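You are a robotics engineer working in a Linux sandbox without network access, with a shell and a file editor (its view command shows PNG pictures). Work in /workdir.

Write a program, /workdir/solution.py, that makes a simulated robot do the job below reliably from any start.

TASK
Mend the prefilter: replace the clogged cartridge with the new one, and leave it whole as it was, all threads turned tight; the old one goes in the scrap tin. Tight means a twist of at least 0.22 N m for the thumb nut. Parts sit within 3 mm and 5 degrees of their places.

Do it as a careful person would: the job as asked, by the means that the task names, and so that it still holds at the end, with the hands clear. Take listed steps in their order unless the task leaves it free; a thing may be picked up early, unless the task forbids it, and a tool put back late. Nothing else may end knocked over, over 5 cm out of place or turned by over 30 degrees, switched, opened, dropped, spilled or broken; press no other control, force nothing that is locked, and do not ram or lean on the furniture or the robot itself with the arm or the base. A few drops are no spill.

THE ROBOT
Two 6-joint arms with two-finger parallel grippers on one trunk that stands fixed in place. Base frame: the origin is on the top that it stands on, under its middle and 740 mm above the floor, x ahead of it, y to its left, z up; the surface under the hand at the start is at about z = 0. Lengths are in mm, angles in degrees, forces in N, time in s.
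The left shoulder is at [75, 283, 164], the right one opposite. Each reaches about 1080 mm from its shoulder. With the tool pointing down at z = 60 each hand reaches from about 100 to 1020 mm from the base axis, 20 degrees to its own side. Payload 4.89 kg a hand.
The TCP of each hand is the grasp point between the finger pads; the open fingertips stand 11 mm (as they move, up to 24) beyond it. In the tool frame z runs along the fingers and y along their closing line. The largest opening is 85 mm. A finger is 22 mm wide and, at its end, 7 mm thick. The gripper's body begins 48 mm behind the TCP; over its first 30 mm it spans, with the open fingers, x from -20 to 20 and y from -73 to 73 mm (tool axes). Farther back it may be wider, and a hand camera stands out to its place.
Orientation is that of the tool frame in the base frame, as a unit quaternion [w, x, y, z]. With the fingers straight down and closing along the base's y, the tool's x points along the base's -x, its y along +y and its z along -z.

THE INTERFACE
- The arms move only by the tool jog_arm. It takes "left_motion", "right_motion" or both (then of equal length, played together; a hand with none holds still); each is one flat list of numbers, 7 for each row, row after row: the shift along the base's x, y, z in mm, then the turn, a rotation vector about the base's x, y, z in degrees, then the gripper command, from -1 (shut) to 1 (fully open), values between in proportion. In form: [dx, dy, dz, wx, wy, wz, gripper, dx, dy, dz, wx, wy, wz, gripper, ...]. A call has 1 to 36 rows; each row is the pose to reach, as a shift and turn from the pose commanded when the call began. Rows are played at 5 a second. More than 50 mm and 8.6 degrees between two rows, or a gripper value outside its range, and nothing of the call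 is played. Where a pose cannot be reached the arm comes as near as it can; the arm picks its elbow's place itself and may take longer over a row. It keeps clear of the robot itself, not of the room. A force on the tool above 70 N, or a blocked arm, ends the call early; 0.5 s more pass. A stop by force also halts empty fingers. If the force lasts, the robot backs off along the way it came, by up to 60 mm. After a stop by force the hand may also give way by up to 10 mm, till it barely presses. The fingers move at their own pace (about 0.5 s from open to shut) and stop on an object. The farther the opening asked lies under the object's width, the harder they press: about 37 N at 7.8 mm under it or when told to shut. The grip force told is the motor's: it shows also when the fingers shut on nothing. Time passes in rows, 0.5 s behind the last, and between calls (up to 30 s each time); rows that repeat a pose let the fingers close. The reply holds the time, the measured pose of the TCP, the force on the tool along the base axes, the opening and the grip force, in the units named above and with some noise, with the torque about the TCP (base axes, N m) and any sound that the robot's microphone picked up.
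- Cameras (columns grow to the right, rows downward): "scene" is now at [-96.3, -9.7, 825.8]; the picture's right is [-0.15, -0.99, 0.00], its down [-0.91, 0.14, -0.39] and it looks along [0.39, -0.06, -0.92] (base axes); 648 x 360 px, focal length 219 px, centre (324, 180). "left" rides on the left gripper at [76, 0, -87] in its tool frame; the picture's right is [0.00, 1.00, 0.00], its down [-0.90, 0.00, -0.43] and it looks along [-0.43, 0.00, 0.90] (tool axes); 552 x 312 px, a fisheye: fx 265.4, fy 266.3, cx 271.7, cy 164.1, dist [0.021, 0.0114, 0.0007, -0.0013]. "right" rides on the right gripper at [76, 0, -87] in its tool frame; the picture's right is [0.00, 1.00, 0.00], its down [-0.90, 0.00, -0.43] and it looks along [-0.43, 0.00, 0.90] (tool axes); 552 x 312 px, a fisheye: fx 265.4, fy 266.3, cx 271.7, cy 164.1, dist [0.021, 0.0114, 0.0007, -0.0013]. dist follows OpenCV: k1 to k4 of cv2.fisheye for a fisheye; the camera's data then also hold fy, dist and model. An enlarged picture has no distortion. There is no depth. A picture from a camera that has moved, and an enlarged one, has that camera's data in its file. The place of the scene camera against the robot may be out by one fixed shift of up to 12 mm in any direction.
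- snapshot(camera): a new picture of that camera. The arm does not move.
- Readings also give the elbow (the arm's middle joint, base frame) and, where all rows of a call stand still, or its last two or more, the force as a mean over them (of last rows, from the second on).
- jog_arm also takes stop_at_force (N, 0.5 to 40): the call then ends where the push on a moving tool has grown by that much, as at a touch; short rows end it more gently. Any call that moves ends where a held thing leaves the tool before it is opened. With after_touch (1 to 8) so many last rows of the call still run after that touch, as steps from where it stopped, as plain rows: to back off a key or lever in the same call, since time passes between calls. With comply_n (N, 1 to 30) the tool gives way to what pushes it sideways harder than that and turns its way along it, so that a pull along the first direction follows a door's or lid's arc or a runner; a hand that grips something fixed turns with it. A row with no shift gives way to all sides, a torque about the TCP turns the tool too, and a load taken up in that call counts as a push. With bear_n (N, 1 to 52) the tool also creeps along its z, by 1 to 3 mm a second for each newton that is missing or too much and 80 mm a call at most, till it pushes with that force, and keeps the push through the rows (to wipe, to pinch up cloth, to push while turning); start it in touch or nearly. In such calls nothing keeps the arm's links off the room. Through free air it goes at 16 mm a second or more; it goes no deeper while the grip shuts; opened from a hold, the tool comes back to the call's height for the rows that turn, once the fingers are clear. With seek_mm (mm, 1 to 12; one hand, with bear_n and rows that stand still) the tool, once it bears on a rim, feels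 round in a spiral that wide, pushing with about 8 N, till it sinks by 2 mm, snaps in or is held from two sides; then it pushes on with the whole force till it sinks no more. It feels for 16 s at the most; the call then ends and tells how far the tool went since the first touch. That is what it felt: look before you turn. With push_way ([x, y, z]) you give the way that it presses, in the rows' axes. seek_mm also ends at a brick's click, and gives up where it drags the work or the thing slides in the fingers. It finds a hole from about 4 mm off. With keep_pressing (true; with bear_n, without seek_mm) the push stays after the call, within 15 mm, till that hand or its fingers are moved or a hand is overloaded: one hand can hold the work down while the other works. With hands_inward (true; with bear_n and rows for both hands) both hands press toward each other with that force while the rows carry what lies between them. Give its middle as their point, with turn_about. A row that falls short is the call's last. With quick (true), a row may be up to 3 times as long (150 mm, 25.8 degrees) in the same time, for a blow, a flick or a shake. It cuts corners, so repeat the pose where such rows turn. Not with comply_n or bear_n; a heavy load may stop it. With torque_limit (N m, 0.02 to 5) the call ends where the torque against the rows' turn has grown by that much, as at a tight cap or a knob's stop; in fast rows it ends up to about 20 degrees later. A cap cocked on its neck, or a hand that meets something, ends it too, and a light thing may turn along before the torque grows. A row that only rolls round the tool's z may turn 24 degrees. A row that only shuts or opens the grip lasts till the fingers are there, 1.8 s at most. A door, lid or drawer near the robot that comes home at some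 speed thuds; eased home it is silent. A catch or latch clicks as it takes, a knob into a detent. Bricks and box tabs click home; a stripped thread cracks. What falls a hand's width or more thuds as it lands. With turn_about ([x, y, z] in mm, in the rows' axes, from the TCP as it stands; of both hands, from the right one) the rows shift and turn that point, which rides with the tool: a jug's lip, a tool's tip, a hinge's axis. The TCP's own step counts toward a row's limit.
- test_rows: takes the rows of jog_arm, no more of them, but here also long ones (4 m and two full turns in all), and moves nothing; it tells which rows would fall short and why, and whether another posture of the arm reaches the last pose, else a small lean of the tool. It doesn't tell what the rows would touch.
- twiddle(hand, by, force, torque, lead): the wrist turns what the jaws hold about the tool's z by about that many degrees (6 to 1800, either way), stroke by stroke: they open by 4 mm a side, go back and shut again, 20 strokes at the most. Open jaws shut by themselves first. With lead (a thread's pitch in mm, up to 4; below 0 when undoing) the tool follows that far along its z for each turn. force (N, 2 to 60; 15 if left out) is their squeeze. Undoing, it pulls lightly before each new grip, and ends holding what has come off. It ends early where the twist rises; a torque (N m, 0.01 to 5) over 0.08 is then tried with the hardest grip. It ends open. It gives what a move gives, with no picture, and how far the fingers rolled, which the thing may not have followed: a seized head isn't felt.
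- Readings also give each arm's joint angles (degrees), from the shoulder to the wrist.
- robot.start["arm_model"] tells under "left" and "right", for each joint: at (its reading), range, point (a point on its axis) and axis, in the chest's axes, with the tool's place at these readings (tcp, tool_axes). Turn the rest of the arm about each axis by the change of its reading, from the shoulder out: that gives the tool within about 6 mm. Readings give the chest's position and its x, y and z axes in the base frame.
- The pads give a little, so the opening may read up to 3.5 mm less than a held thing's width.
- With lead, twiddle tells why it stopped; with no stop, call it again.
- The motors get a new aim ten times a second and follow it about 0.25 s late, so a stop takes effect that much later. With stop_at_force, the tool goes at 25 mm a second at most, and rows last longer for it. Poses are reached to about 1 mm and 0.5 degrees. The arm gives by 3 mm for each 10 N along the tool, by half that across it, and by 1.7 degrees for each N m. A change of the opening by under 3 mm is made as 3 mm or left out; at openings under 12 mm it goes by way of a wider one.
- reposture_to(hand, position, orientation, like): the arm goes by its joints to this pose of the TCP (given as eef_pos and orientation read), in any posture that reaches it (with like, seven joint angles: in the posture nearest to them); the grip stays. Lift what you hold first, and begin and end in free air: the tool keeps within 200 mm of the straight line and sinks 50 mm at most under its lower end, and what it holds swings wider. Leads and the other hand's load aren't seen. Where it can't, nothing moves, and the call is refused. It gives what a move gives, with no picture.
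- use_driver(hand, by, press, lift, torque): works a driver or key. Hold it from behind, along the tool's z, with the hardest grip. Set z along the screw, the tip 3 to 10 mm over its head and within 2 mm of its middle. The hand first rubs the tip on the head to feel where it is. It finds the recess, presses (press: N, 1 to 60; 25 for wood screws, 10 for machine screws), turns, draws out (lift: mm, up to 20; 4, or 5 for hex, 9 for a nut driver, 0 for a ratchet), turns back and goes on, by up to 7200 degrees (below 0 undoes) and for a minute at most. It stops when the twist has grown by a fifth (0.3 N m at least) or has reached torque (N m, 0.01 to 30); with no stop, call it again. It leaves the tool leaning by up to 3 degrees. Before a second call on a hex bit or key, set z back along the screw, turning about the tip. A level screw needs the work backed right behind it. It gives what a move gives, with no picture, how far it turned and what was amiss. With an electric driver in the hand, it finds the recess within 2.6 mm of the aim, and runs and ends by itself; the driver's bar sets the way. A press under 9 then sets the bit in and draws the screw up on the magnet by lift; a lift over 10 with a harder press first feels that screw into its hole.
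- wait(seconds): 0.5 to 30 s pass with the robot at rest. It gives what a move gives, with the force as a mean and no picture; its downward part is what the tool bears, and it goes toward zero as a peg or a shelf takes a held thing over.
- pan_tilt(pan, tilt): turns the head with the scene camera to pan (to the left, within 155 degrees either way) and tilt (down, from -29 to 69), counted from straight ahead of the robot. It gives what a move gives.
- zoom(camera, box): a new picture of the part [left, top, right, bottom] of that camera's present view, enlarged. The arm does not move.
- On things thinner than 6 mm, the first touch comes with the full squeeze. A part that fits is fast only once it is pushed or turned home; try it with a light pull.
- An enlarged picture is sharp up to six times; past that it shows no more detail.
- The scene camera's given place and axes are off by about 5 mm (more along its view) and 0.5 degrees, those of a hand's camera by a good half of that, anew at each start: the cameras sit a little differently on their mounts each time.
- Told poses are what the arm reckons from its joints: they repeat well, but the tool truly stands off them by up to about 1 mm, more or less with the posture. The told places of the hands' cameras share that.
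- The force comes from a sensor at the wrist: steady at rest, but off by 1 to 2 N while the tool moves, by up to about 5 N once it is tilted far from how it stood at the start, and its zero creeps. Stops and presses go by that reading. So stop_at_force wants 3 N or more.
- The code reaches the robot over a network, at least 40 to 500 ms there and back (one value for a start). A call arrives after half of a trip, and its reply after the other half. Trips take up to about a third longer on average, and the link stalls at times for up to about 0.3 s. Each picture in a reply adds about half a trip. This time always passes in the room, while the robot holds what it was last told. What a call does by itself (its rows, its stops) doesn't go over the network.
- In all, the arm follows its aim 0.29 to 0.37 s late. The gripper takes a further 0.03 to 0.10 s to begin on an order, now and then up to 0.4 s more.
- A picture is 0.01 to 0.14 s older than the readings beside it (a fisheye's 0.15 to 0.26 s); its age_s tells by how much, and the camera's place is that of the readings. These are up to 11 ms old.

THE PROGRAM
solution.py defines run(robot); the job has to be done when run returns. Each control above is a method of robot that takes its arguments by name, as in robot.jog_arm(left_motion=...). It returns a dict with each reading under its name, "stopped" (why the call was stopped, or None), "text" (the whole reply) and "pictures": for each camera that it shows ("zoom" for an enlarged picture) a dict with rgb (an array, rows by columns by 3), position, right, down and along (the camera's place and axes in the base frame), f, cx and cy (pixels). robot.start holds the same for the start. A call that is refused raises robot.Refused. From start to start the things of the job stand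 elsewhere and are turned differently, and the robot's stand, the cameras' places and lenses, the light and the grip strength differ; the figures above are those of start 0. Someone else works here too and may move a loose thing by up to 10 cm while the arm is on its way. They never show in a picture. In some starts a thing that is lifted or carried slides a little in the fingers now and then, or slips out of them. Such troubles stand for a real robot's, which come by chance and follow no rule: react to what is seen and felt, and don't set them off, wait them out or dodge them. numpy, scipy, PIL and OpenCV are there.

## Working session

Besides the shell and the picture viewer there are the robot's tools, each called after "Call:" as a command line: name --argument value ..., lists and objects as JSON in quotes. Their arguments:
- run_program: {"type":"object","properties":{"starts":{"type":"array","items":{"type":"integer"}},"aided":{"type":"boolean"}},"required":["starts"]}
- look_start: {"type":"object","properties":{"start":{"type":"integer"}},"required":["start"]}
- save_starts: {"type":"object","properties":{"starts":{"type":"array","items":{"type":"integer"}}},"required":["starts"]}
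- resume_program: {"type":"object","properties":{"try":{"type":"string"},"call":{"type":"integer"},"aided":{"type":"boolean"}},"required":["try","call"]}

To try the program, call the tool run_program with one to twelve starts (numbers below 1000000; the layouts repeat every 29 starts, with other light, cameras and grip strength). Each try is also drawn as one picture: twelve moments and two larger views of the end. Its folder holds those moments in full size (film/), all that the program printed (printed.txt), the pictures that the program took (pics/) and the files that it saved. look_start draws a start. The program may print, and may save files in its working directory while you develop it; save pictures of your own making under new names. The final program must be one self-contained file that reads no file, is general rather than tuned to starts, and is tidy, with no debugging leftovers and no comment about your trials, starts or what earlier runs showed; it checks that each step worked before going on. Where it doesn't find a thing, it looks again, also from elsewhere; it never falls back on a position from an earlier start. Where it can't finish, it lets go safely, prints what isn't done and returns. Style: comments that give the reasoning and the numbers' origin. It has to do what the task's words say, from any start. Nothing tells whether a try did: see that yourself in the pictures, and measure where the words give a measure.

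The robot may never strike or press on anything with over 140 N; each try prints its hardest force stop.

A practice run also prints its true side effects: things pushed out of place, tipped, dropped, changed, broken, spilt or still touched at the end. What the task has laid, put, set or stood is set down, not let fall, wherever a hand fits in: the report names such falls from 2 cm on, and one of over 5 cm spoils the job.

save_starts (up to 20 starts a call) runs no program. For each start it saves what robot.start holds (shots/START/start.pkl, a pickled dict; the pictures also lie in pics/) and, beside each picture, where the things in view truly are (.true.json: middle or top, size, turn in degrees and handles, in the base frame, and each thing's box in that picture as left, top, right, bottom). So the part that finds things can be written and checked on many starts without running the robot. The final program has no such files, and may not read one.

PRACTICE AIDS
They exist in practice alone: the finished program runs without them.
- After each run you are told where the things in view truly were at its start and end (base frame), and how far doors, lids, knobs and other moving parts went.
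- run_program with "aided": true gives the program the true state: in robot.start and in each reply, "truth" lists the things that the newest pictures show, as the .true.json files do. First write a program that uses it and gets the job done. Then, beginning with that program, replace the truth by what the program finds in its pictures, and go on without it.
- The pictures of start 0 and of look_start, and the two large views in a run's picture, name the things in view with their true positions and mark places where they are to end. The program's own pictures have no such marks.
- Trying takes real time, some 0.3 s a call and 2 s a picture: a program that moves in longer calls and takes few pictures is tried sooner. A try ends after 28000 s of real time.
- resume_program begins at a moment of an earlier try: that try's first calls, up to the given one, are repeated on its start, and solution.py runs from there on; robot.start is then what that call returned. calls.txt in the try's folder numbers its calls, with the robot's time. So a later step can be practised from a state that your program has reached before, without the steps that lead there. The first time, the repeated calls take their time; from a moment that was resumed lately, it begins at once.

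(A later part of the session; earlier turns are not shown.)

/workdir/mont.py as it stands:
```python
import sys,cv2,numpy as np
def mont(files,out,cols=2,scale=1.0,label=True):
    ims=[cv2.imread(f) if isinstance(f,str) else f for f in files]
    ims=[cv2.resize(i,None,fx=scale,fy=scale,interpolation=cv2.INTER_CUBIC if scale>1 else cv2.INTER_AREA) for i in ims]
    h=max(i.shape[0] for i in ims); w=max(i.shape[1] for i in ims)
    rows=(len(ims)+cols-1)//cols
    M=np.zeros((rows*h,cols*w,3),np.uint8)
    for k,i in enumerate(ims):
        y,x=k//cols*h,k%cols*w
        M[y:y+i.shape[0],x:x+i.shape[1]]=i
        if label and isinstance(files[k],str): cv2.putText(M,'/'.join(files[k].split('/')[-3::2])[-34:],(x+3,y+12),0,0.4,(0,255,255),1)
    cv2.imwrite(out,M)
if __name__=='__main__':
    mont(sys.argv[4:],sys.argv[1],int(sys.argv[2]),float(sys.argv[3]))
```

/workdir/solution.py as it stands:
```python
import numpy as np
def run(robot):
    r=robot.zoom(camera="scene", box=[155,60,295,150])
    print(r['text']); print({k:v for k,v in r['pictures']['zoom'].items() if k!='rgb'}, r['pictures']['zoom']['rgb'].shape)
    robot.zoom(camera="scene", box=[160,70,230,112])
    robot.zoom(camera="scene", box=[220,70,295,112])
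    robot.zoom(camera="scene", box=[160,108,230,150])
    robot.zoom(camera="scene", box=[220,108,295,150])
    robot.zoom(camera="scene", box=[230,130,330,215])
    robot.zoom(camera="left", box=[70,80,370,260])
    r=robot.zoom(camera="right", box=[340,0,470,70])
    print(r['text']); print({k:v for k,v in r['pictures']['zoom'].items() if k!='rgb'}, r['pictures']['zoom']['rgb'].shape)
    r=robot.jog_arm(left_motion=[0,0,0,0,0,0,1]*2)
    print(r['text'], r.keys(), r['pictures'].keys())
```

View /tmp/m.png

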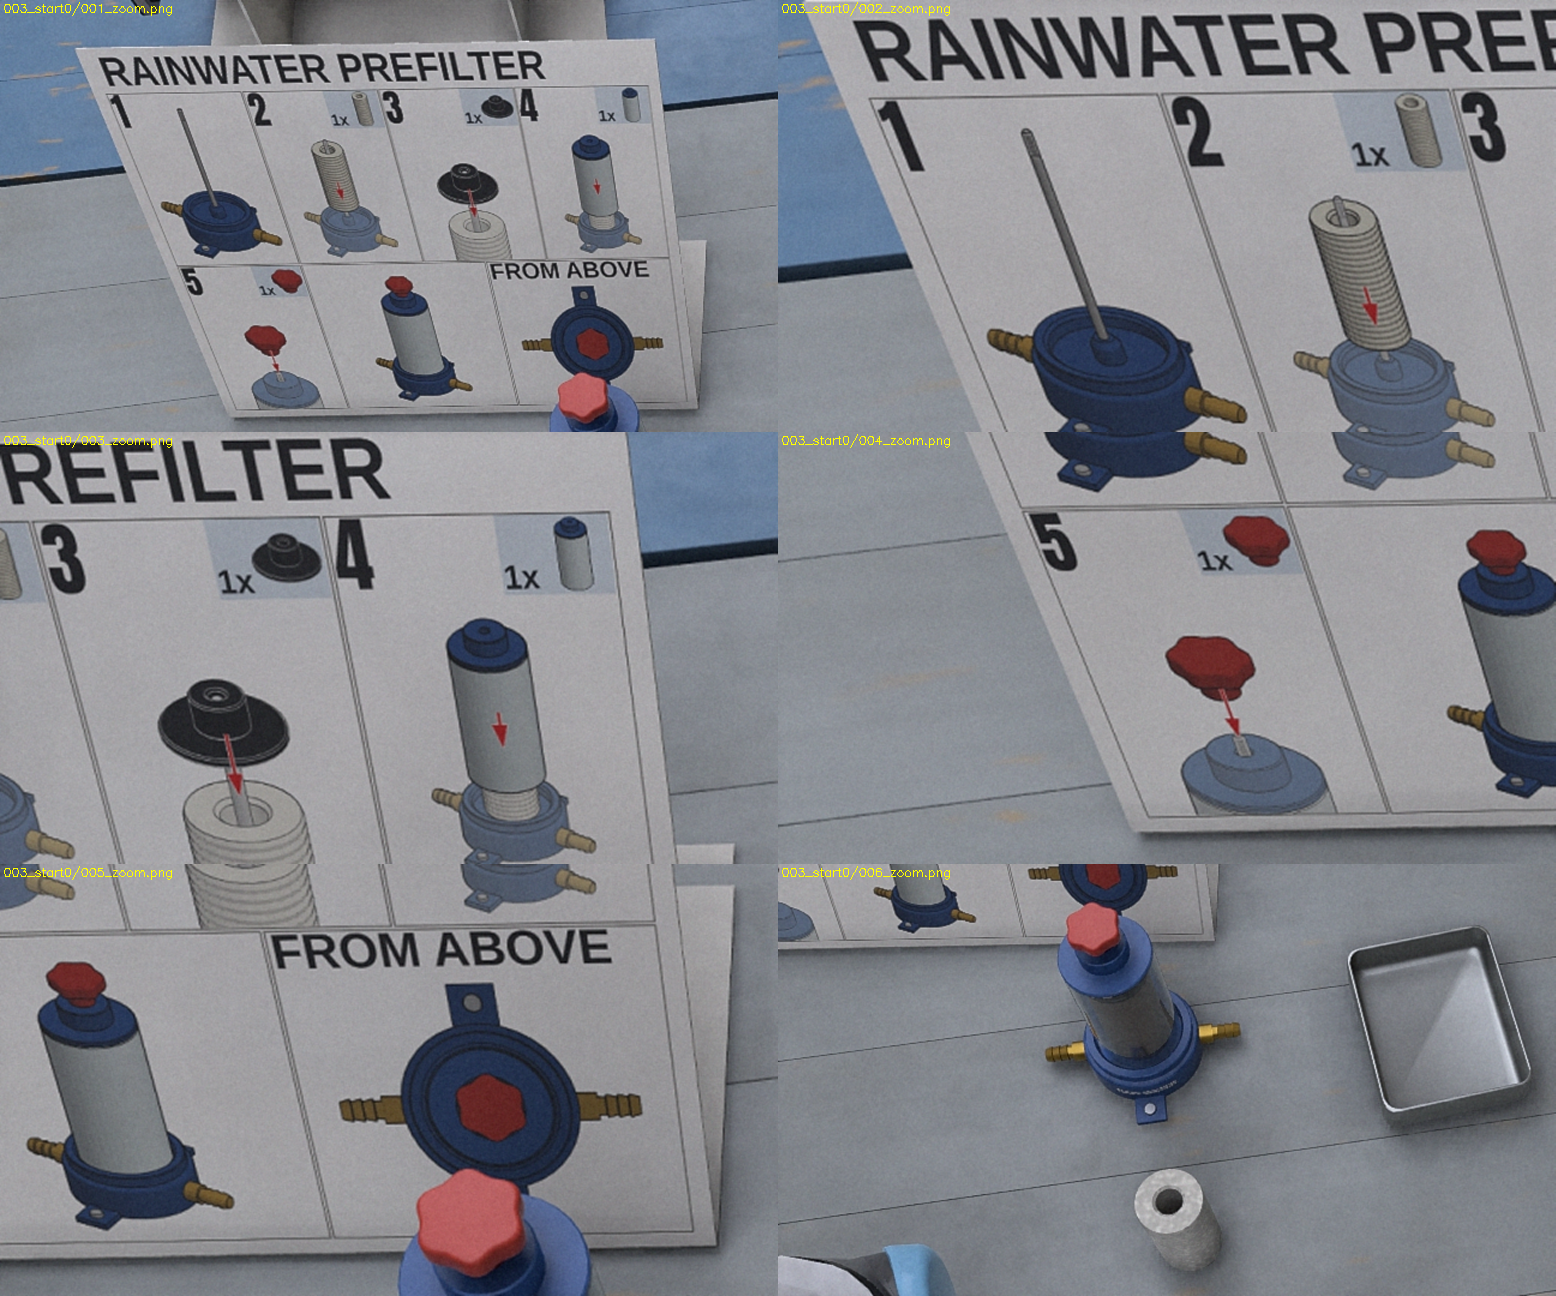

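View /tmp/m2.png

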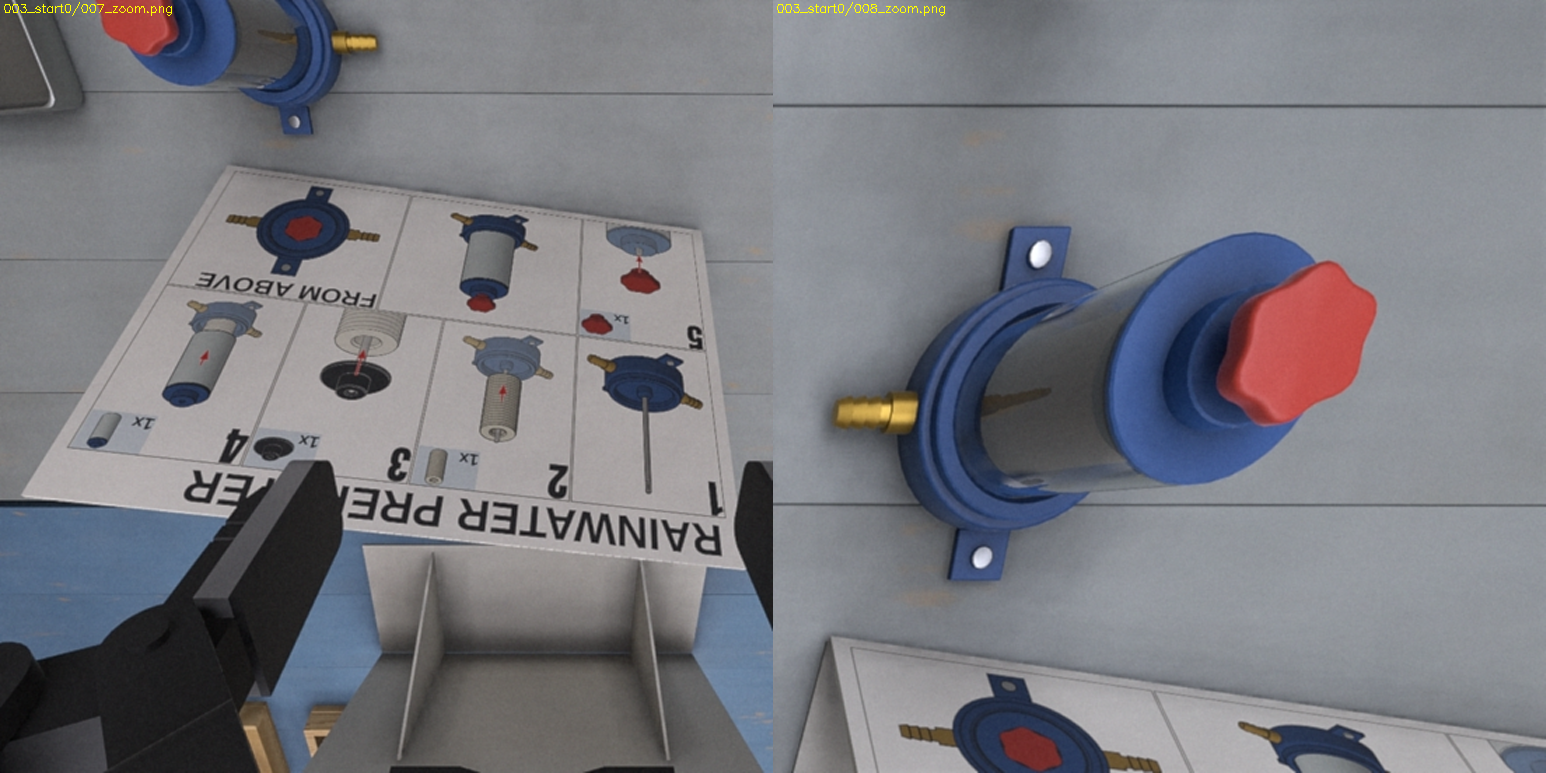

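```bash
cd /workdir; python3 - <<'E'
import pickle,cv2
from mont import mont
ims=[]
for s in range(40):
    st=pickle.load(open(f'shots/{s}/start.pkl','rb'))
    im=st['pictures']['scene']['rgb'][:,:,::-1].copy()
    cv2.putText(im,str(s),(5,20),0,0.7,(0,255,255),2)
    ims.append(im)
    p=st['pictures']['scene']
    print(s,p['position'],p['f'],st['head pan, tilt'],st['chest position'],st['chest axes'][0], st['left_orientation'],st['right_orientation'], st['pictures']['left']['f'],st['pictures']['right']['f'])
mont(ims[:15],'/tmp/m.png',3,1.0)
mont(ims[15:30],'/tmp/m2.png',3,1.0)
E
```

```text
0 [-96.3  -9.7 825.8] 219.3 [-8.6, 66.9] [-0.0, 0.0, 164.0] [1.0, -0.0002, 0.0] [0.0, 0.0, 1.0, 0.0] [0.0, 0.0, 1.0, 0.0] 265.4 265.4
1 [-90.2  11.5 830.8] 267.1 [9.4, 62.6] [0.0, -0.2, 164.1] [1.0, 0.0, 0.0] [0.0, 0.0, 1.0, 0.0] [0.002, 0.0, 1.0, 0.002] 265.4 265.4
2 [-91.6  -9.9 829.3] 266.6 [-8.3, 63.8] [0.0, 0.0, 164.1] [1.0, -0.0002, 0.0] [0.0, 0.0, 1.0, 0.0] [-0.001, 0.001, 1.0, 0.0] 265.4 265.4
3 [-84.9  -2.5 834.8] 282.1 [-1.9, 59.5] [0.1, -0.2, 164.1] [1.0, -0.0002, 0.0] [0.0, 0.0, 1.0, 0.0] [0.0, 0.0, 1.0, 0.0] 265.4 265.4
4 [-89.8  -6.6 830.5] 233.5 [-5.4, 62.8] [0.0, 0.1, 164.1] [1.0, 0.0, 0.0] [0.0, 0.0, 1.0, 0.0] [0.0, -0.002, 1.0, 0.001] 265.4 265.4
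5 [-90.  -14.1 831.3] 224.2 [-11.4, 62.2] [-0.1, -0.0, 164.1] [1.0, -0.0002, 0.0] [0.0, 0.0, 1.0, 0.0] [0.0, 0.0, 1.0, 0.0] 265.4 265.4
6 [-87.3  -5.7 832.8] 233.3 [-4.5, 61.0] [-0.0, -0.0, 163.8] [1.0, 0.0, 0.0] [0.0, 0.0, 1.0, 0.0] [0.0, 0.0, 1.0, 0.0] 265.4 265.4
7 [-106.2  -40.5  828. ] 227.0 [-37.0, 64.9] [-0.0, 0.0, 164.0] [1.0, -0.0002, 0.0] [0.0, 0.0, 1.0, 0.0] [0.0, 0.001, 1.0, 0.0] 265.4 265.4
8 [-87.6  -5.6 832.4] 264.8 [-4.4, 61.3] [0.4, -0.0, 164.0] [1.0, -0.0002, 0.0] [0.001, 0.0, 1.0, -0.001] [0.0, 0.0, 1.0, 0.0] 265.4 265.4
9 [-95.6 -24.  829.1] 284.5 [-20.5, 64.0] [0.0, 0.1, 164.1] [1.0, -0.0002, 0.0] [-0.001, 0.0, 1.0, 0.0] [0.0, 0.001, 1.0, 0.0] 265.4 265.4
10 [-90.5 -17.7 831.6] 297.9 [-14.4, 61.9] [0.0, -0.2, 164.1] [1.0, 0.0, 0.0] [0.001, 0.0, 1.0, 0.0] [0.001, 0.0, 1.0, 0.001] 265.4 265.4
11 [-85.3 -13.3 835.5] 270.2 [-10.1, 58.9] [-0.2, -0.0, 164.1] [1.0, -0.0002, 0.0] [0.0, 0.0, 1.0, 0.0] [0.0, 0.0, 1.0, 0.0] 265.4 265.4
12 [-92.5  -3.8 828.2] 254.3 [-3.2, 64.8] [-0.1, -0.0, 164.0] [1.0, -0.0002, 0.0] [0.0, 0.0, 1.0, 0.0] [0.0, 0.0, 1.0, 0.001] 265.4 265.4
13 [-89.6  -1.  830.4] 257.9 [-0.9, 62.9] [0.0, -0.1, 164.0] [1.0, 0.0, 0.0] [0.0, 0.0, 1.0, 0.0] [0.0, 0.0, 1.0, 0.0] 265.4 265.4
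14 [-92.3 -12.7 829.2] 254.1 [-10.7, 63.9] [-0.1, -0.0, 163.7] [1.0, 0.0, 0.0] [0.002, 0.003, 1.0, 0.002] [0.0, 0.001, 1.0, 0.0] 265.4 265.4
15 [-86.6 -17.9 835.2] 270.3 [-13.7, 59.2] [-0.1, -0.1, 163.9] [1.0, -0.0002, 0.0] [0.001, 0.0, 1.0, -0.001] [-0.001, 0.001, 1.0, 0.0] 265.4 265.4
16 [-94.5  -7.3 826.8] 258.4 [-6.4, 65.9] [-0.2, -0.0, 164.1] [1.0, 0.0, 0.0] [0.0, 0.0, 1.0, 0.0] [0.0, 0.0, 1.0, 0.0] 265.4 265.4
17 [-95.6  -9.9 826.3] 268.0 [-8.8, 66.4] [0.1, -0.1, 163.9] [1.0, -0.0002, 0.0] [0.0, 0.0, 1.0, 0.0] [0.0, 0.001, 1.0, -0.001] 265.4 265.4
18 [-88.6   3.8 831.5] 297.5 [3.1, 62.1] [0.0, -0.0, 164.1] [1.0, 0.0, 0.0] [0.0, 0.0, 1.0, 0.0] [0.0, 0.0, 1.0, 0.001] 265.4 265.4
19 [-87.    6.4 833. ] 231.9 [5.0, 60.9] [-0.1, 0.1, 164.0] [1.0, -0.0002, 0.0] [-0.001, 0.0, 1.0, 0.0] [0.001, -0.001, 1.0, 0.001] 265.4 265.4
20 [-88.8  -7.1 831.4] 262.5 [-5.6, 62.1] [-0.1, -0.0, 163.9] [1.0, 0.0, 0.0] [0.001, -0.001, 1.0, -0.001] [0.001, 0.0, 1.0, 0.0] 265.4 265.4
21 [-97.2 -40.6 834.4] 221.1 [-32.9, 59.8] [-0.1, -0.1, 164.1] [1.0, 0.0, 0.0] [0.001, 0.0, 1.0, 0.0] [0.0, 0.0, 1.0, 0.0] 265.4 265.4
22 [-89.4 -13.5 831.8] 290.2 [-10.9, 61.8] [-0.0, -0.1, 164.0] [1.0, -0.0002, 0.0] [0.0, 0.0, 1.0, -0.001] [0.0, 0.0, 1.0, 0.0] 265.4 265.4
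23 [-89.7 -12.1 831.3] 243.7 [-9.7, 62.2] [0.0, -0.1, 164.1] [1.0, 0.0, 0.0] [0.0, 0.0, 1.0, 0.0] [0.0, 0.0, 1.0, 0.0] 265.4 265.4
24 [-96.8 -29.6 830. ] 292.0 [-25.1, 63.3] [-0.0, -0.2, 164.0] [1.0, -0.0002, 0.0] [0.0, 0.0, 1.0, 0.0] [0.0, 0.0, 1.0, 0.0] 265.4 265.4
25 [-95.4  -9.7 826.4] 261.4 [-8.5, 66.3] [0.0, -0.1, 164.0] [1.0, 0.0, 0.0] [0.0, 0.0, 1.0, 0.0] [-0.001, -0.001, 1.0, 0.0] 265.4 265.4
26 [-92.6   8.4 828.4] 280.6 [7.1, 64.5] [0.3, 0.1, 163.9] [1.0, -0.0002, 0.0] [0.001, 0.001, 1.0, 0.0] [-0.001, 0.001, 1.0, 0.0] 265.4 265.4
27 [-95.2 -45.3 838.6] 250.0 [-35.0, 56.6] [0.1, -0.1, 164.0] [1.0, 0.0, 0.0] [0.0, 0.0, 1.0, 0.0] [0.001, 0.0, 1.0, 0.0] 265.4 265.4
28 [-97.1   4.8 824.8] 216.7 [4.3, 67.8] [-0.1, -0.1, 164.1] [1.0, -0.0002, 0.0] [0.0, 0.0, 1.0, 0.0] [0.0, 0.0, 1.0, 0.0] 265.4 265.4
29 [-8.660e+01 -2.000e-01  8.331e+02] 281.1 [-0.1, 60.8] [0.1, 0.1, 164.0] [1.0, -0.0002, 0.0] [0.0, 0.0, 1.0, 0.0] [0.0, 0.0, 1.0, 0.0] 265.4 265.4
30 [-90.3 -15.  831.2] 274.7 [-12.1, 62.2] [0.1, -0.1, 163.9] [1.0, 0.0, 0.0] [0.001, 0.0, 1.0, -0.001] [0.0, 0.0, 1.0, -0.001] 265.4 265.4
31 [-91.  -34.5 836.8] 257.5 [-26.5, 58.0] [0.0, -0.1, 163.9] [1.0, 0.0, 0.0] [0.0, 0.001, 1.0, 0.0] [0.001, 0.0, 1.0, 0.0] 265.4 265.4
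32 [-8.410e+01  7.000e-01  8.356e+02] 264.9 [0.5, 58.9] [-0.2, -0.4, 163.9] [1.0, -0.0002, 0.0] [0.0, 0.0, 1.0, 0.0] [0.0, 0.0, 1.0, 0.0] 265.4 265.4
33 [-86.9  -8.9 833.3] 252.0 [-7.0, 60.6] [0.0, -0.1, 164.1] [1.0, 0.0, 0.0] [0.0, -0.001, 1.0, 0.0] [0.001, 0.0, 1.0, 0.0] 265.4 265.4
34 [-91.7 -16.5 830.3] 227.6 [-13.6, 63.0] [-0.0, -0.1, 164.2] [1.0, -0.0002, 0.0] [0.0, 0.001, 1.0, 0.0] [0.0, 0.0, 1.0, 0.0] 265.4 265.4
35 [-93.1  -6.6 827.8] 297.0 [-5.6, 65.0] [-0.1, 0.0, 163.9] [1.0, -0.0002, 0.0] [0.0, 0.0, 1.0, 0.0] [0.001, 0.0, 1.0, 0.0] 265.4 265.4
36 [-92.3 -11.2 829. ] 282.3 [-9.4, 64.1] [-0.1, -0.1, 164.1] [1.0, -0.0002, 0.0] [0.0, 0.0, 1.0, 0.0] [0.0, 0.0, 1.0, 0.0] 265.4 265.4
37 [-9.100e+01 -2.000e-01  8.293e+02] 249.7 [-0.2, 63.8] [-0.1, 0.1, 164.0] [1.0, 0.0, 0.0] [0.0, 0.0, 1.0, 0.0] [0.002, -0.001, 1.0, 0.0] 265.4 265.4
38 [-94.3 -17.6 828.5] 255.2 [-15.0, 64.5] [-0.1, 0.0, 163.8] [1.0, -0.0002, 0.0] [0.0, 0.0, 1.0, 0.0] [0.0, 0.0, 1.0, -0.001] 265.4 265.4
39 [-90.1 -13.4 831.1] 282.1 [-10.9, 62.3] [0.1, -0.0, 163.9] [1.0, 0.0, 0.0] [0.0, 0.0, 1.0, 0.0] [0.0, 0.0, 1.0, 0.0] 265.4 265.4
```

View /tmp/m.png

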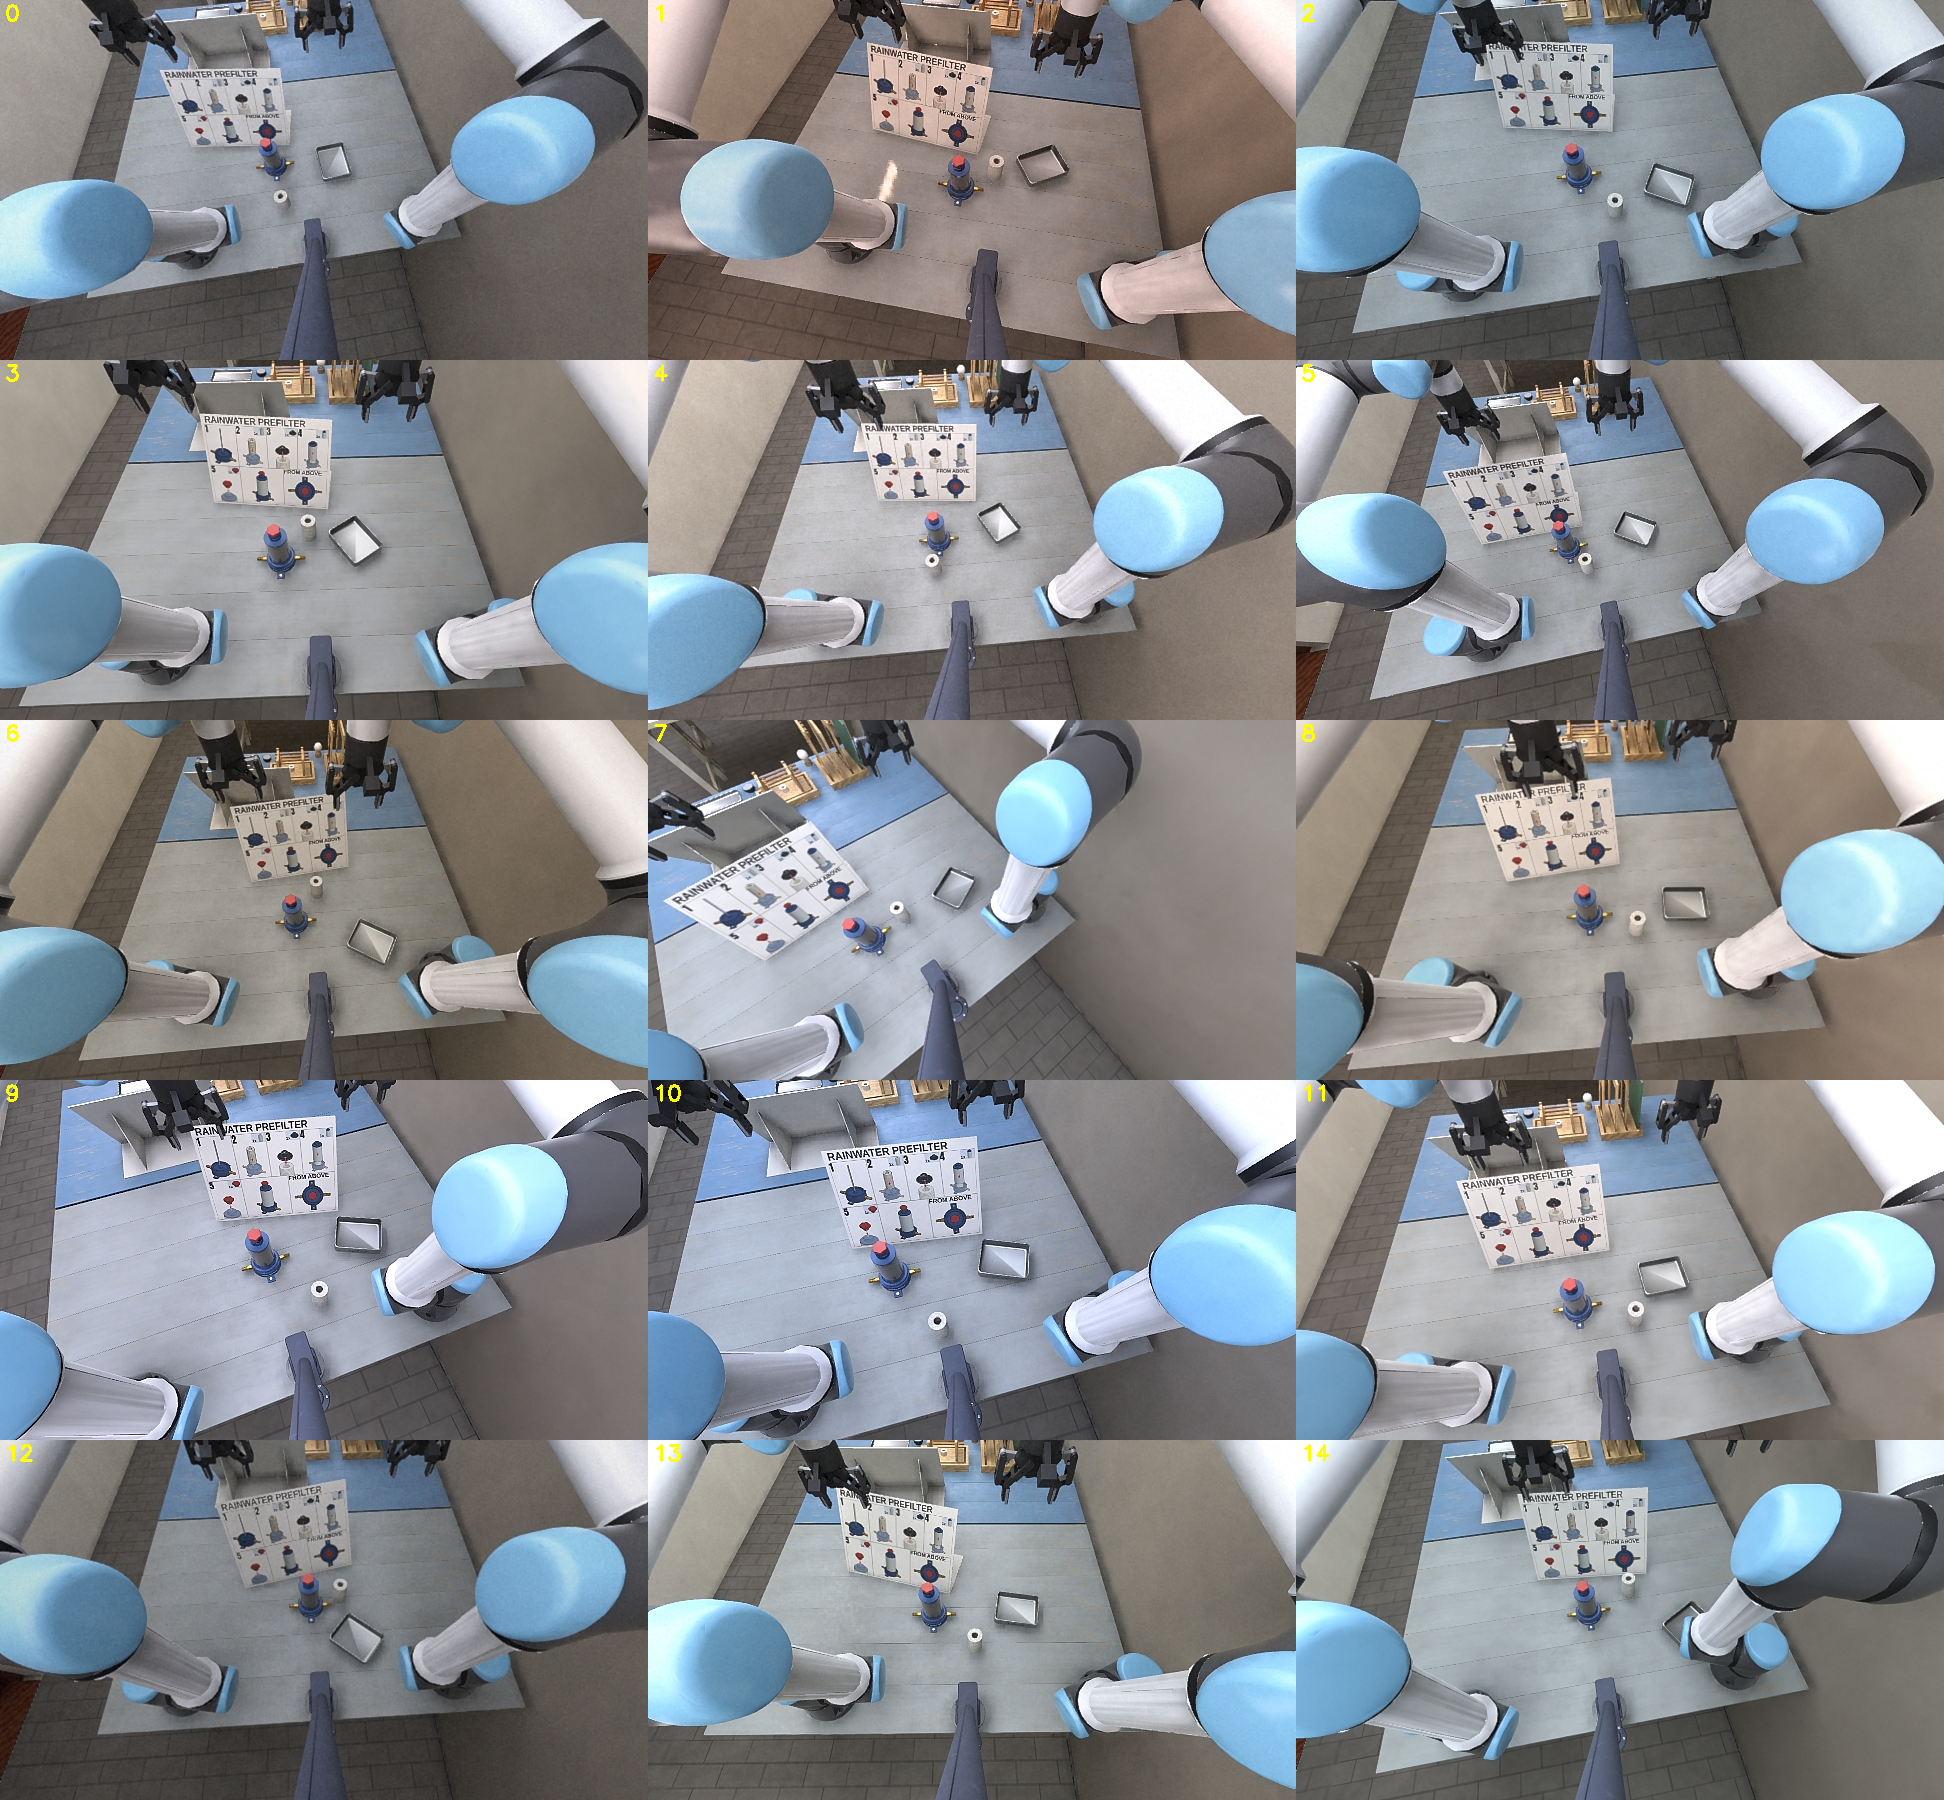

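View /tmp/m2.png

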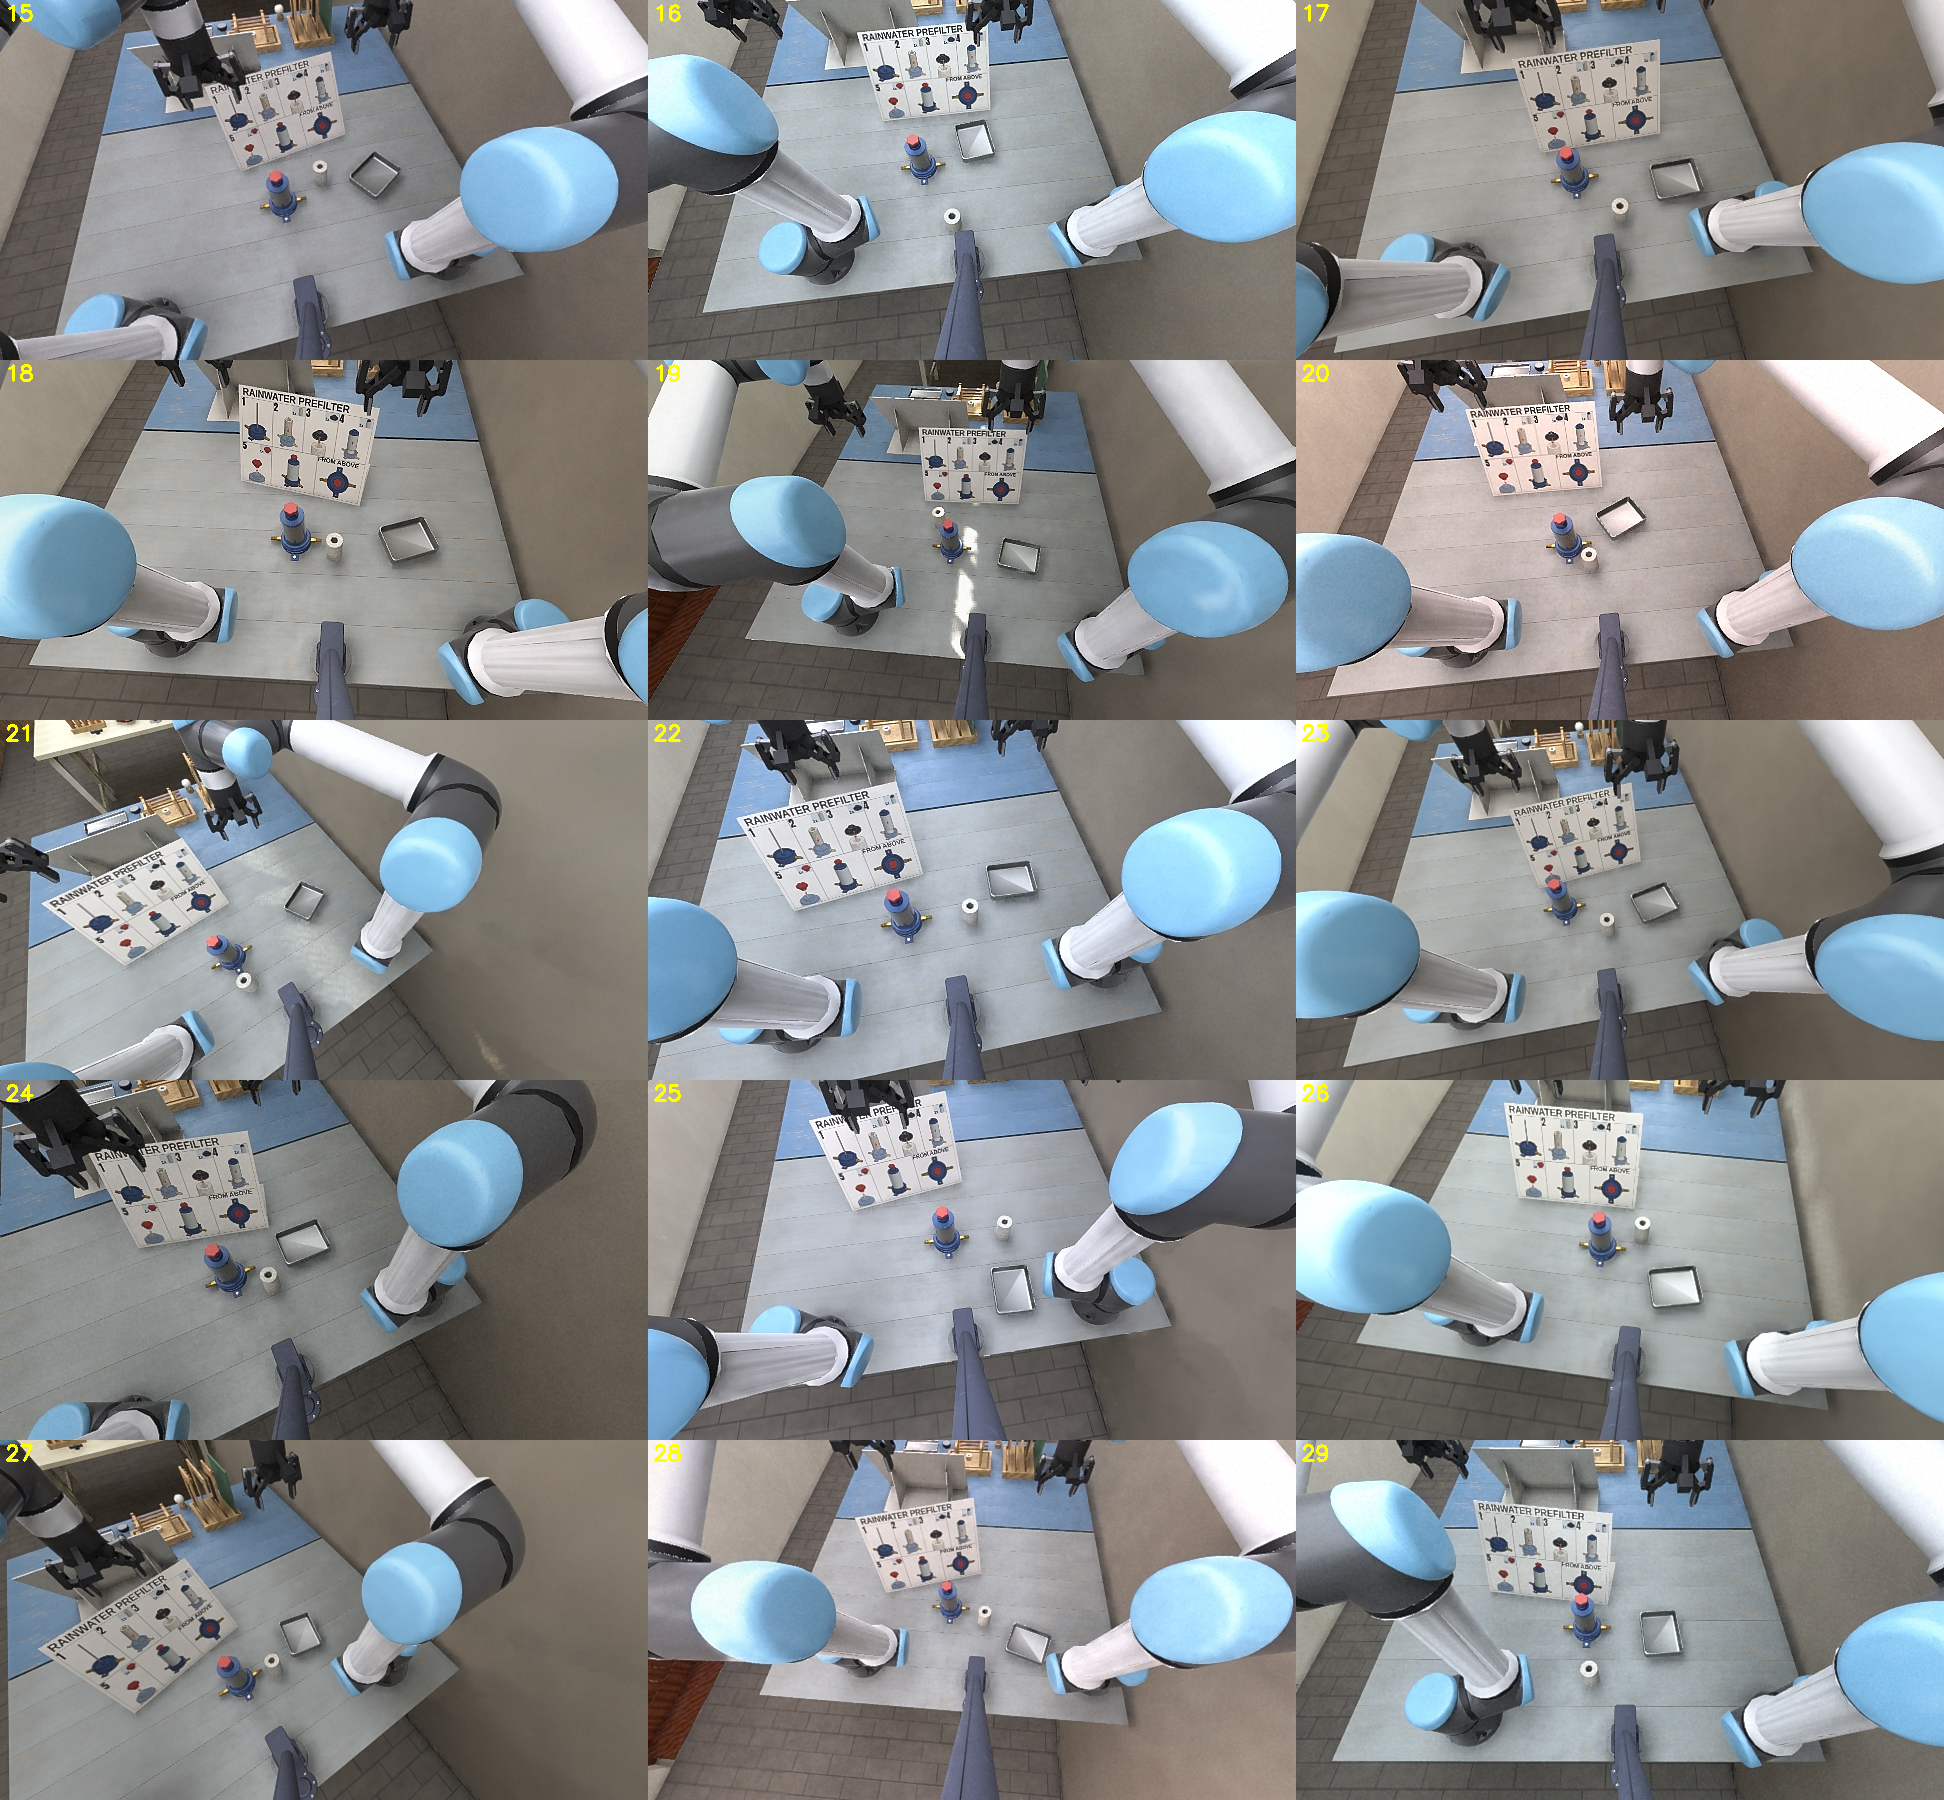

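```bash
cd /workdir; mkdir -p dev; cat > dev/lib0.py <<'E'
import numpy as np, cv2, json, pickle
from scipy.spatial.transform import Rotation as Rot
np.set_printoptions(precision=2, suppress=True, linewidth=200)
DOWN = Rot.from_matrix([[-1,0,0],[0,1,0],[0,0,-1]])
def yawed(d): return Rot.from_euler('z',d,degrees=True)*DOWN
def grip_for(w): return float(np.clip(w/42.5-1,-1,1))
class Bot:
    def __init__(s,robot):
        s.r=robot; s.last=robot.start
        s.cmd={h:s.pose(h) for h in('left','right')}
        s.g={h:(1.0 if s.last[h+'_grip_width']>84 else -1.0 if s.last[h+'_grasp_force']>10 else grip_for(s.last[h+'_grip_width'])) for h in('left','right')}
    def pose(s,h):
        w,x,y,z=s.last[h+'_orientation']
        return np.array(s.last[h+'_eef_pos'],float),Rot.from_quat([x,y,z,w])
    def sync(s,h): s.cmd[h]=s.pose(h)
    def show(s,h,tag=''):
        L=s.last
        print(f"[{L['t']:.1f}] {tag} {h} p={L[h+'_eef_pos']} rv={(s.pose(h)[1]*DOWN.inv()).as_rotvec(degrees=True)} cmd={s.cmd[h][0]} F={L.get(h+'_mean force',L[h+'_force'])} T={L[h+'_ft_torque']} w={L[h+'_grip_width']} gf={L[h+'_grasp_force']} stop={L['stopped']}")
        for l in L['text'].split('\n'):
            if not l.startswith(('t:','left','right','chest','head pan')): print('      >',l)
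    def rows(s,h,poses,grips,**kw):
        p0,r0=s.cmd[h]; m=[]
        for (p,r),g in zip(poses,grips):
            m+=list(map(float,p-p0))+list(map(float,(r*r0.inv()).as_rotvec(degrees=True)))+[float(g)]
        s.last=s.r.jog_arm(**{h+'_motion':m},**kw)
        s.g[h]=grips[-1]
        if s.last['stopped'] or 'bear_n' in kw or 'comply_n' in kw: s.sync(h)
        else: s.cmd[h]=poses[-1]
        return s.last
    def move(s,h,p=None,r=None,g=None,v=150,w=40,hold=1,**kw):
        p0,r0=s.cmd[h]
        p=p0 if p is None else np.array(p,float); r=r0 if r is None else r
        g=s.g[h] if g is None else g
        rv=(r*r0.inv()).as_rotvec(degrees=True)
        n=max(1,int(np.ceil(max(np.linalg.norm(p-p0)/(v/5),np.linalg.norm(rv)/(w/5)))))
        P=[(p0+(p-p0)*k/n,Rot.from_rotvec(rv*k/n,degrees=True)*r0) for k in range(1,n+1)]
        P+=[P[-1]]*hold
        for i in range(0,len(P),20):
            c=P[i:i+20]
            s.rows(h,c,[g]*len(c),**kw)
            if s.last['stopped']: break
        return s.last
    def grip(s,h,g,n=5):
        return s.rows(h,[s.cmd[h]]*n,[g]*n)
    def call(s,h,name,**kw):
        s.last=getattr(s.r,name)(**kw); s.sync(h); return s.last
    def snap(s,c): return s.r.snapshot(camera=c)['pictures'][c]
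    def zoom_at(s,c,P,half,pic=None):
        pic=pic or s.snap(c)
        u,v=project(pic,np.array(P,float))
        d=np.linalg.norm(np.array(P)-pic['position']); k=half/d*pic['f']
        H,W=pic['rgb'].shape[:2]
        box=[max(0,u-k),max(0,v-k),min(W,u+k),min(H,v+k)]
        try: return s.r.zoom(camera=c,box=[int(round(b)) for b in box])['pictures']['zoom']
        except s.r.Refused as e: print('zoom refused',box,e)
def project(pic,P):
    d=np.asarray(P,float)-pic['position']
    x,y,z=d@pic['right'],d@pic['down'],d@pic['along']
    if pic.get('model')=='fisheye':
        r=np.hypot(x,y)+1e-9; t=np.arctan2(r,z); k=pic['dist']
        td=t*(1+k[0]*t**2+k[1]*t**4+k[2]*t**6+k[3]*t**8)
        return np.stack([pic['f']*td*x/r+pic['cx'],pic['fy']*td*y/r+pic['cy']],-1)
    return np.stack([pic['f']*x/z+pic['cx'],pic['f']*y/z+pic['cy']],-1)
def truth(r,name):
    t=r.get('truth')
    if isinstance(t,dict): t=t.get('things',t)
    for x in t:
        if x['name']==name: return x
E
cat > dev/e1.py <<'E'
def run(robot):
    b=Bot(robot)
    print(robot.start['truth'])
    F=np.array([340.,120.,0])
    side=Rot.from_matrix(np.array([[0,0,1],[1,0,0],[0,1,0]]).T)
    side=Rot.from_euler('x',-15,degrees=True)*side
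    print(side.as_matrix())
    b.move('right',[340,-150,300],yawed(-90)); b.show('right')
    b.move('right',[340,-90,130],side); b.show('right'); print(b.last['right_joint angles'])
    pr=b.snap('right')
    b.zoom_at('right',F+[0,0,100],100,pr); b.zoom_at('right',F+[0,0,165],35,pr); b.zoom_at('right',F+[0,0,25],55,pr)
    for y in (0,90,0,-90,0):
        b.move('left',F+[0,0,290],yawed(y),hold=3); b.show('left'); print(b.last['left_joint angles'])
        b.zoom_at('left',F+[0,0,170],45)
    b.move('left',F+[0,0,215],g=grip_for(60)); b.show('left')
    b.zoom_at('left',F+[0,0,170],45)
    b.move('left',F+[0,0,180],v=50,hold=3); b.show('left')
    b.zoom_at('right',F+[0,0,175],40,pr); b.snap('left')
    b.grip('left',-1); b.show('left','grip'); b.grip('left',-1); b.show('left','grip')
    b.zoom_at('right',F+[0,0,175],40,pr); b.snap('left')
E
cat dev/lib0.py dev/e1.py > solution.py
```

```text
(no output)
```

Call:
run_program --starts '[0]' --aided true

```text
start 0: the program ran to its end; ended at 40 s after 31 calls; force stops 0; side effects: rf housing is still touched; rf knob is still touched; picture: runs/004_start0/film.png
truly, at the start (base frame, mm): new cartridge middle [171.0, 98.0, 48.0], turned 122.0 degrees; sealing disc middle [340.0, 120.0, 130.0], turned -90.0 degrees; filter housing middle [340.0, 120.0, 94.0], turned -90.0 degrees; thumb nut middle [340.0, 120.0, 173.0], turned -90.0 degrees; clogged cartridge middle [340.0, 120.0, 74.0], turned -90.0 degrees; scrap top [317.0, -116.0, 4.0], turned 4.0 degrees; leaflet middle [555.0, 251.0, 133.0], turned -98.0 degrees; scrap tin middle [317.0, -116.0, 18.0], turned 4.0 degrees
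truly, at the end (base frame, mm): new cartridge middle [171.0, 98.0, 48.0], turned 122.0 degrees; sealing disc middle [340.0, 120.0, 130.0], turned -90.0 degrees; filter housing middle [340.0, 120.0, 94.0], turned -90.0 degrees; thumb nut middle [340.0, 120.0, 173.0], turned -90.0 degrees; clogged cartridge middle [340.0, 120.0, 74.0], turned -90.0 degrees; scrap top [317.0, -116.0, 4.0], turned 4.0 degrees; scrap tin middle [317.0, -116.0, 18.0], turned 4.0 degrees; leaflet middle [555.0, 251.0, 133.0], turned -98.0 degrees
t': 0, 'foot_top_z': [162.0, 184.0]}, {'name': 'clogged cartridge', 'centre': [340.0, 120.0, 74.0], 'size': [48.0, 48.0, 95.0], 'yaw': -90.0, 'tilt': 0, 'foot_top_z': [26.0, 121.0]}, {'name': 'scrap', 'top': [317.0, -116.0, 4.0], 'size': [144.0, 114.0], 'yaw': 4.0}, {'name': 'leaflet', 'centre': [555.0, 251.0, 133.0], 'size': [420.0, 193.0, 265.0], 'yaw': -98.0, 'tilt': 0, 'foot_top_z': [0.0, 265.0]}, {'name': 'scrap tin', 'centre': [317.0, -116.0, 18.0], 'size': [150.0, 120.0, 35.0], 'yaw': 4.0, 'tilt': 0, 'foot_top_z': [0.0, 35.0]}]
[[ 0.    1.    0.  ]
 [ 0.26  0.    0.97]
 [ 0.97  0.   -0.26]]
[3.3]  right p=[340.2, -150.4, 299.8] rv=[  0.13   0.13 -90.16] cmd=[ 340. -150.  300.] F=[0.2, 0.0, -0.1] T=[0.0, 0.01, 0.01] w=85.1 gf=0.1 stop=None
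[6.3]  right p=[340.7, -90.4, 129.8] rv=[ 58.35  58.22 -75.91] cmd=[340. -90. 130.] F=[-0.2, 1.0, 1.8] T=[-0.34, -0.13, 0.0] w=85.1 gf=0.1 stop=None
[-8.1, 0.1, 0.0, 153.5, 126.2, 16.8, 61.7]
[11.2]  left p=[340.4, 120.1, 290.3] rv=[0. 0. 0.] cmd=[340. 120. 290.] F=[0.05, 0.27, 0.73] T=[-0.13, 0.07, 0.0] w=85.1 gf=0.1 stop=None
[27.9, -13.8, 0.0, 110.3, 96.6, 90.0, 27.9]
[15.7]  left p=[340.0, 120.2, 290.1] rv=[ 0.13 -0.   90.08] cmd=[340. 120. 290.] F=[-0.13, 0.62, 0.95] T=[-0.09, -0.03, -0.01] w=85.1 gf=0.0 stop=None
[27.9, -13.8, 0.0, 110.3, 96.4, 90.0, 118.0]
[20.1]  left p=[340.0, 120.0, 289.9] rv=[ 0.   -0.11  0.  ] cmd=[340. 120. 290.] F=[-0.04, 0.37, 0.97] T=[-0.04, 0.01, 0.0] w=85.1 gf=0.1 stop=None
[27.9, -13.9, 0.0, 110.4, 96.7, 90.0, 27.9]
[24.6]  left p=[340.2, 120.0, 289.8] rv=[ -0.13   0.   -90.08] cmd=[340. 120. 290.] F=[0.41, 0.69, 0.62] T=[-0.09, 0.05, 0.0] w=85.1 gf=0.0 stop=None
[27.8, -13.8, 0.0, 110.4, 96.6, 89.8, -62.3]
[29.1]  left p=[340.2, 120.0, 289.5] rv=[-0.11 -0.23 -0.11] cmd=[340. 120. 290.] F=[0.26, 0.55, 0.92] T=[-0.09, 0.05, 0.0] w=85.1 gf=0.1 stop=None
[27.9, -13.9, 0.0, 110.5, 96.8, 90.0, 27.9]
[31.4]  left p=[339.4, 121.1, 215.1] rv=[-0.11 -0.11 -0.11] cmd=[340. 120. 215.] F=[-0.5, 0.7, 1.4] T=[-0.1, -0.06, 0.0] w=60.4 gf=0.1 stop=None
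[34.2]  left p=[339.8, 119.9, 180.0] rv=[-0.11 -0.23 -0.11] cmd=[340. 120. 180.] F=[-0.07, 0.01, 1.36] T=[-0.01, 0.0, 0.01] w=60.4 gf=0.1 stop=None
[36.9] grip left p=[339.9, 119.9, 180.4] rv=[-0.11 -0.23 -0.11] cmd=[340. 120. 180.] F=[-0.04, 0.18, 1.6] T=[0.0, 0.01, 0.02] w=37.6 gf=36.8 stop=None
[38.7] grip left p=[339.9, 119.9, 180.4] rv=[-0.11 -0.23 -0.11] cmd=[340. 120. 180.] F=[0.05, 0.17, 1.43] T=[0.0, 0.02, -0.01] w=37.6 gf=36.6 stop=None
```

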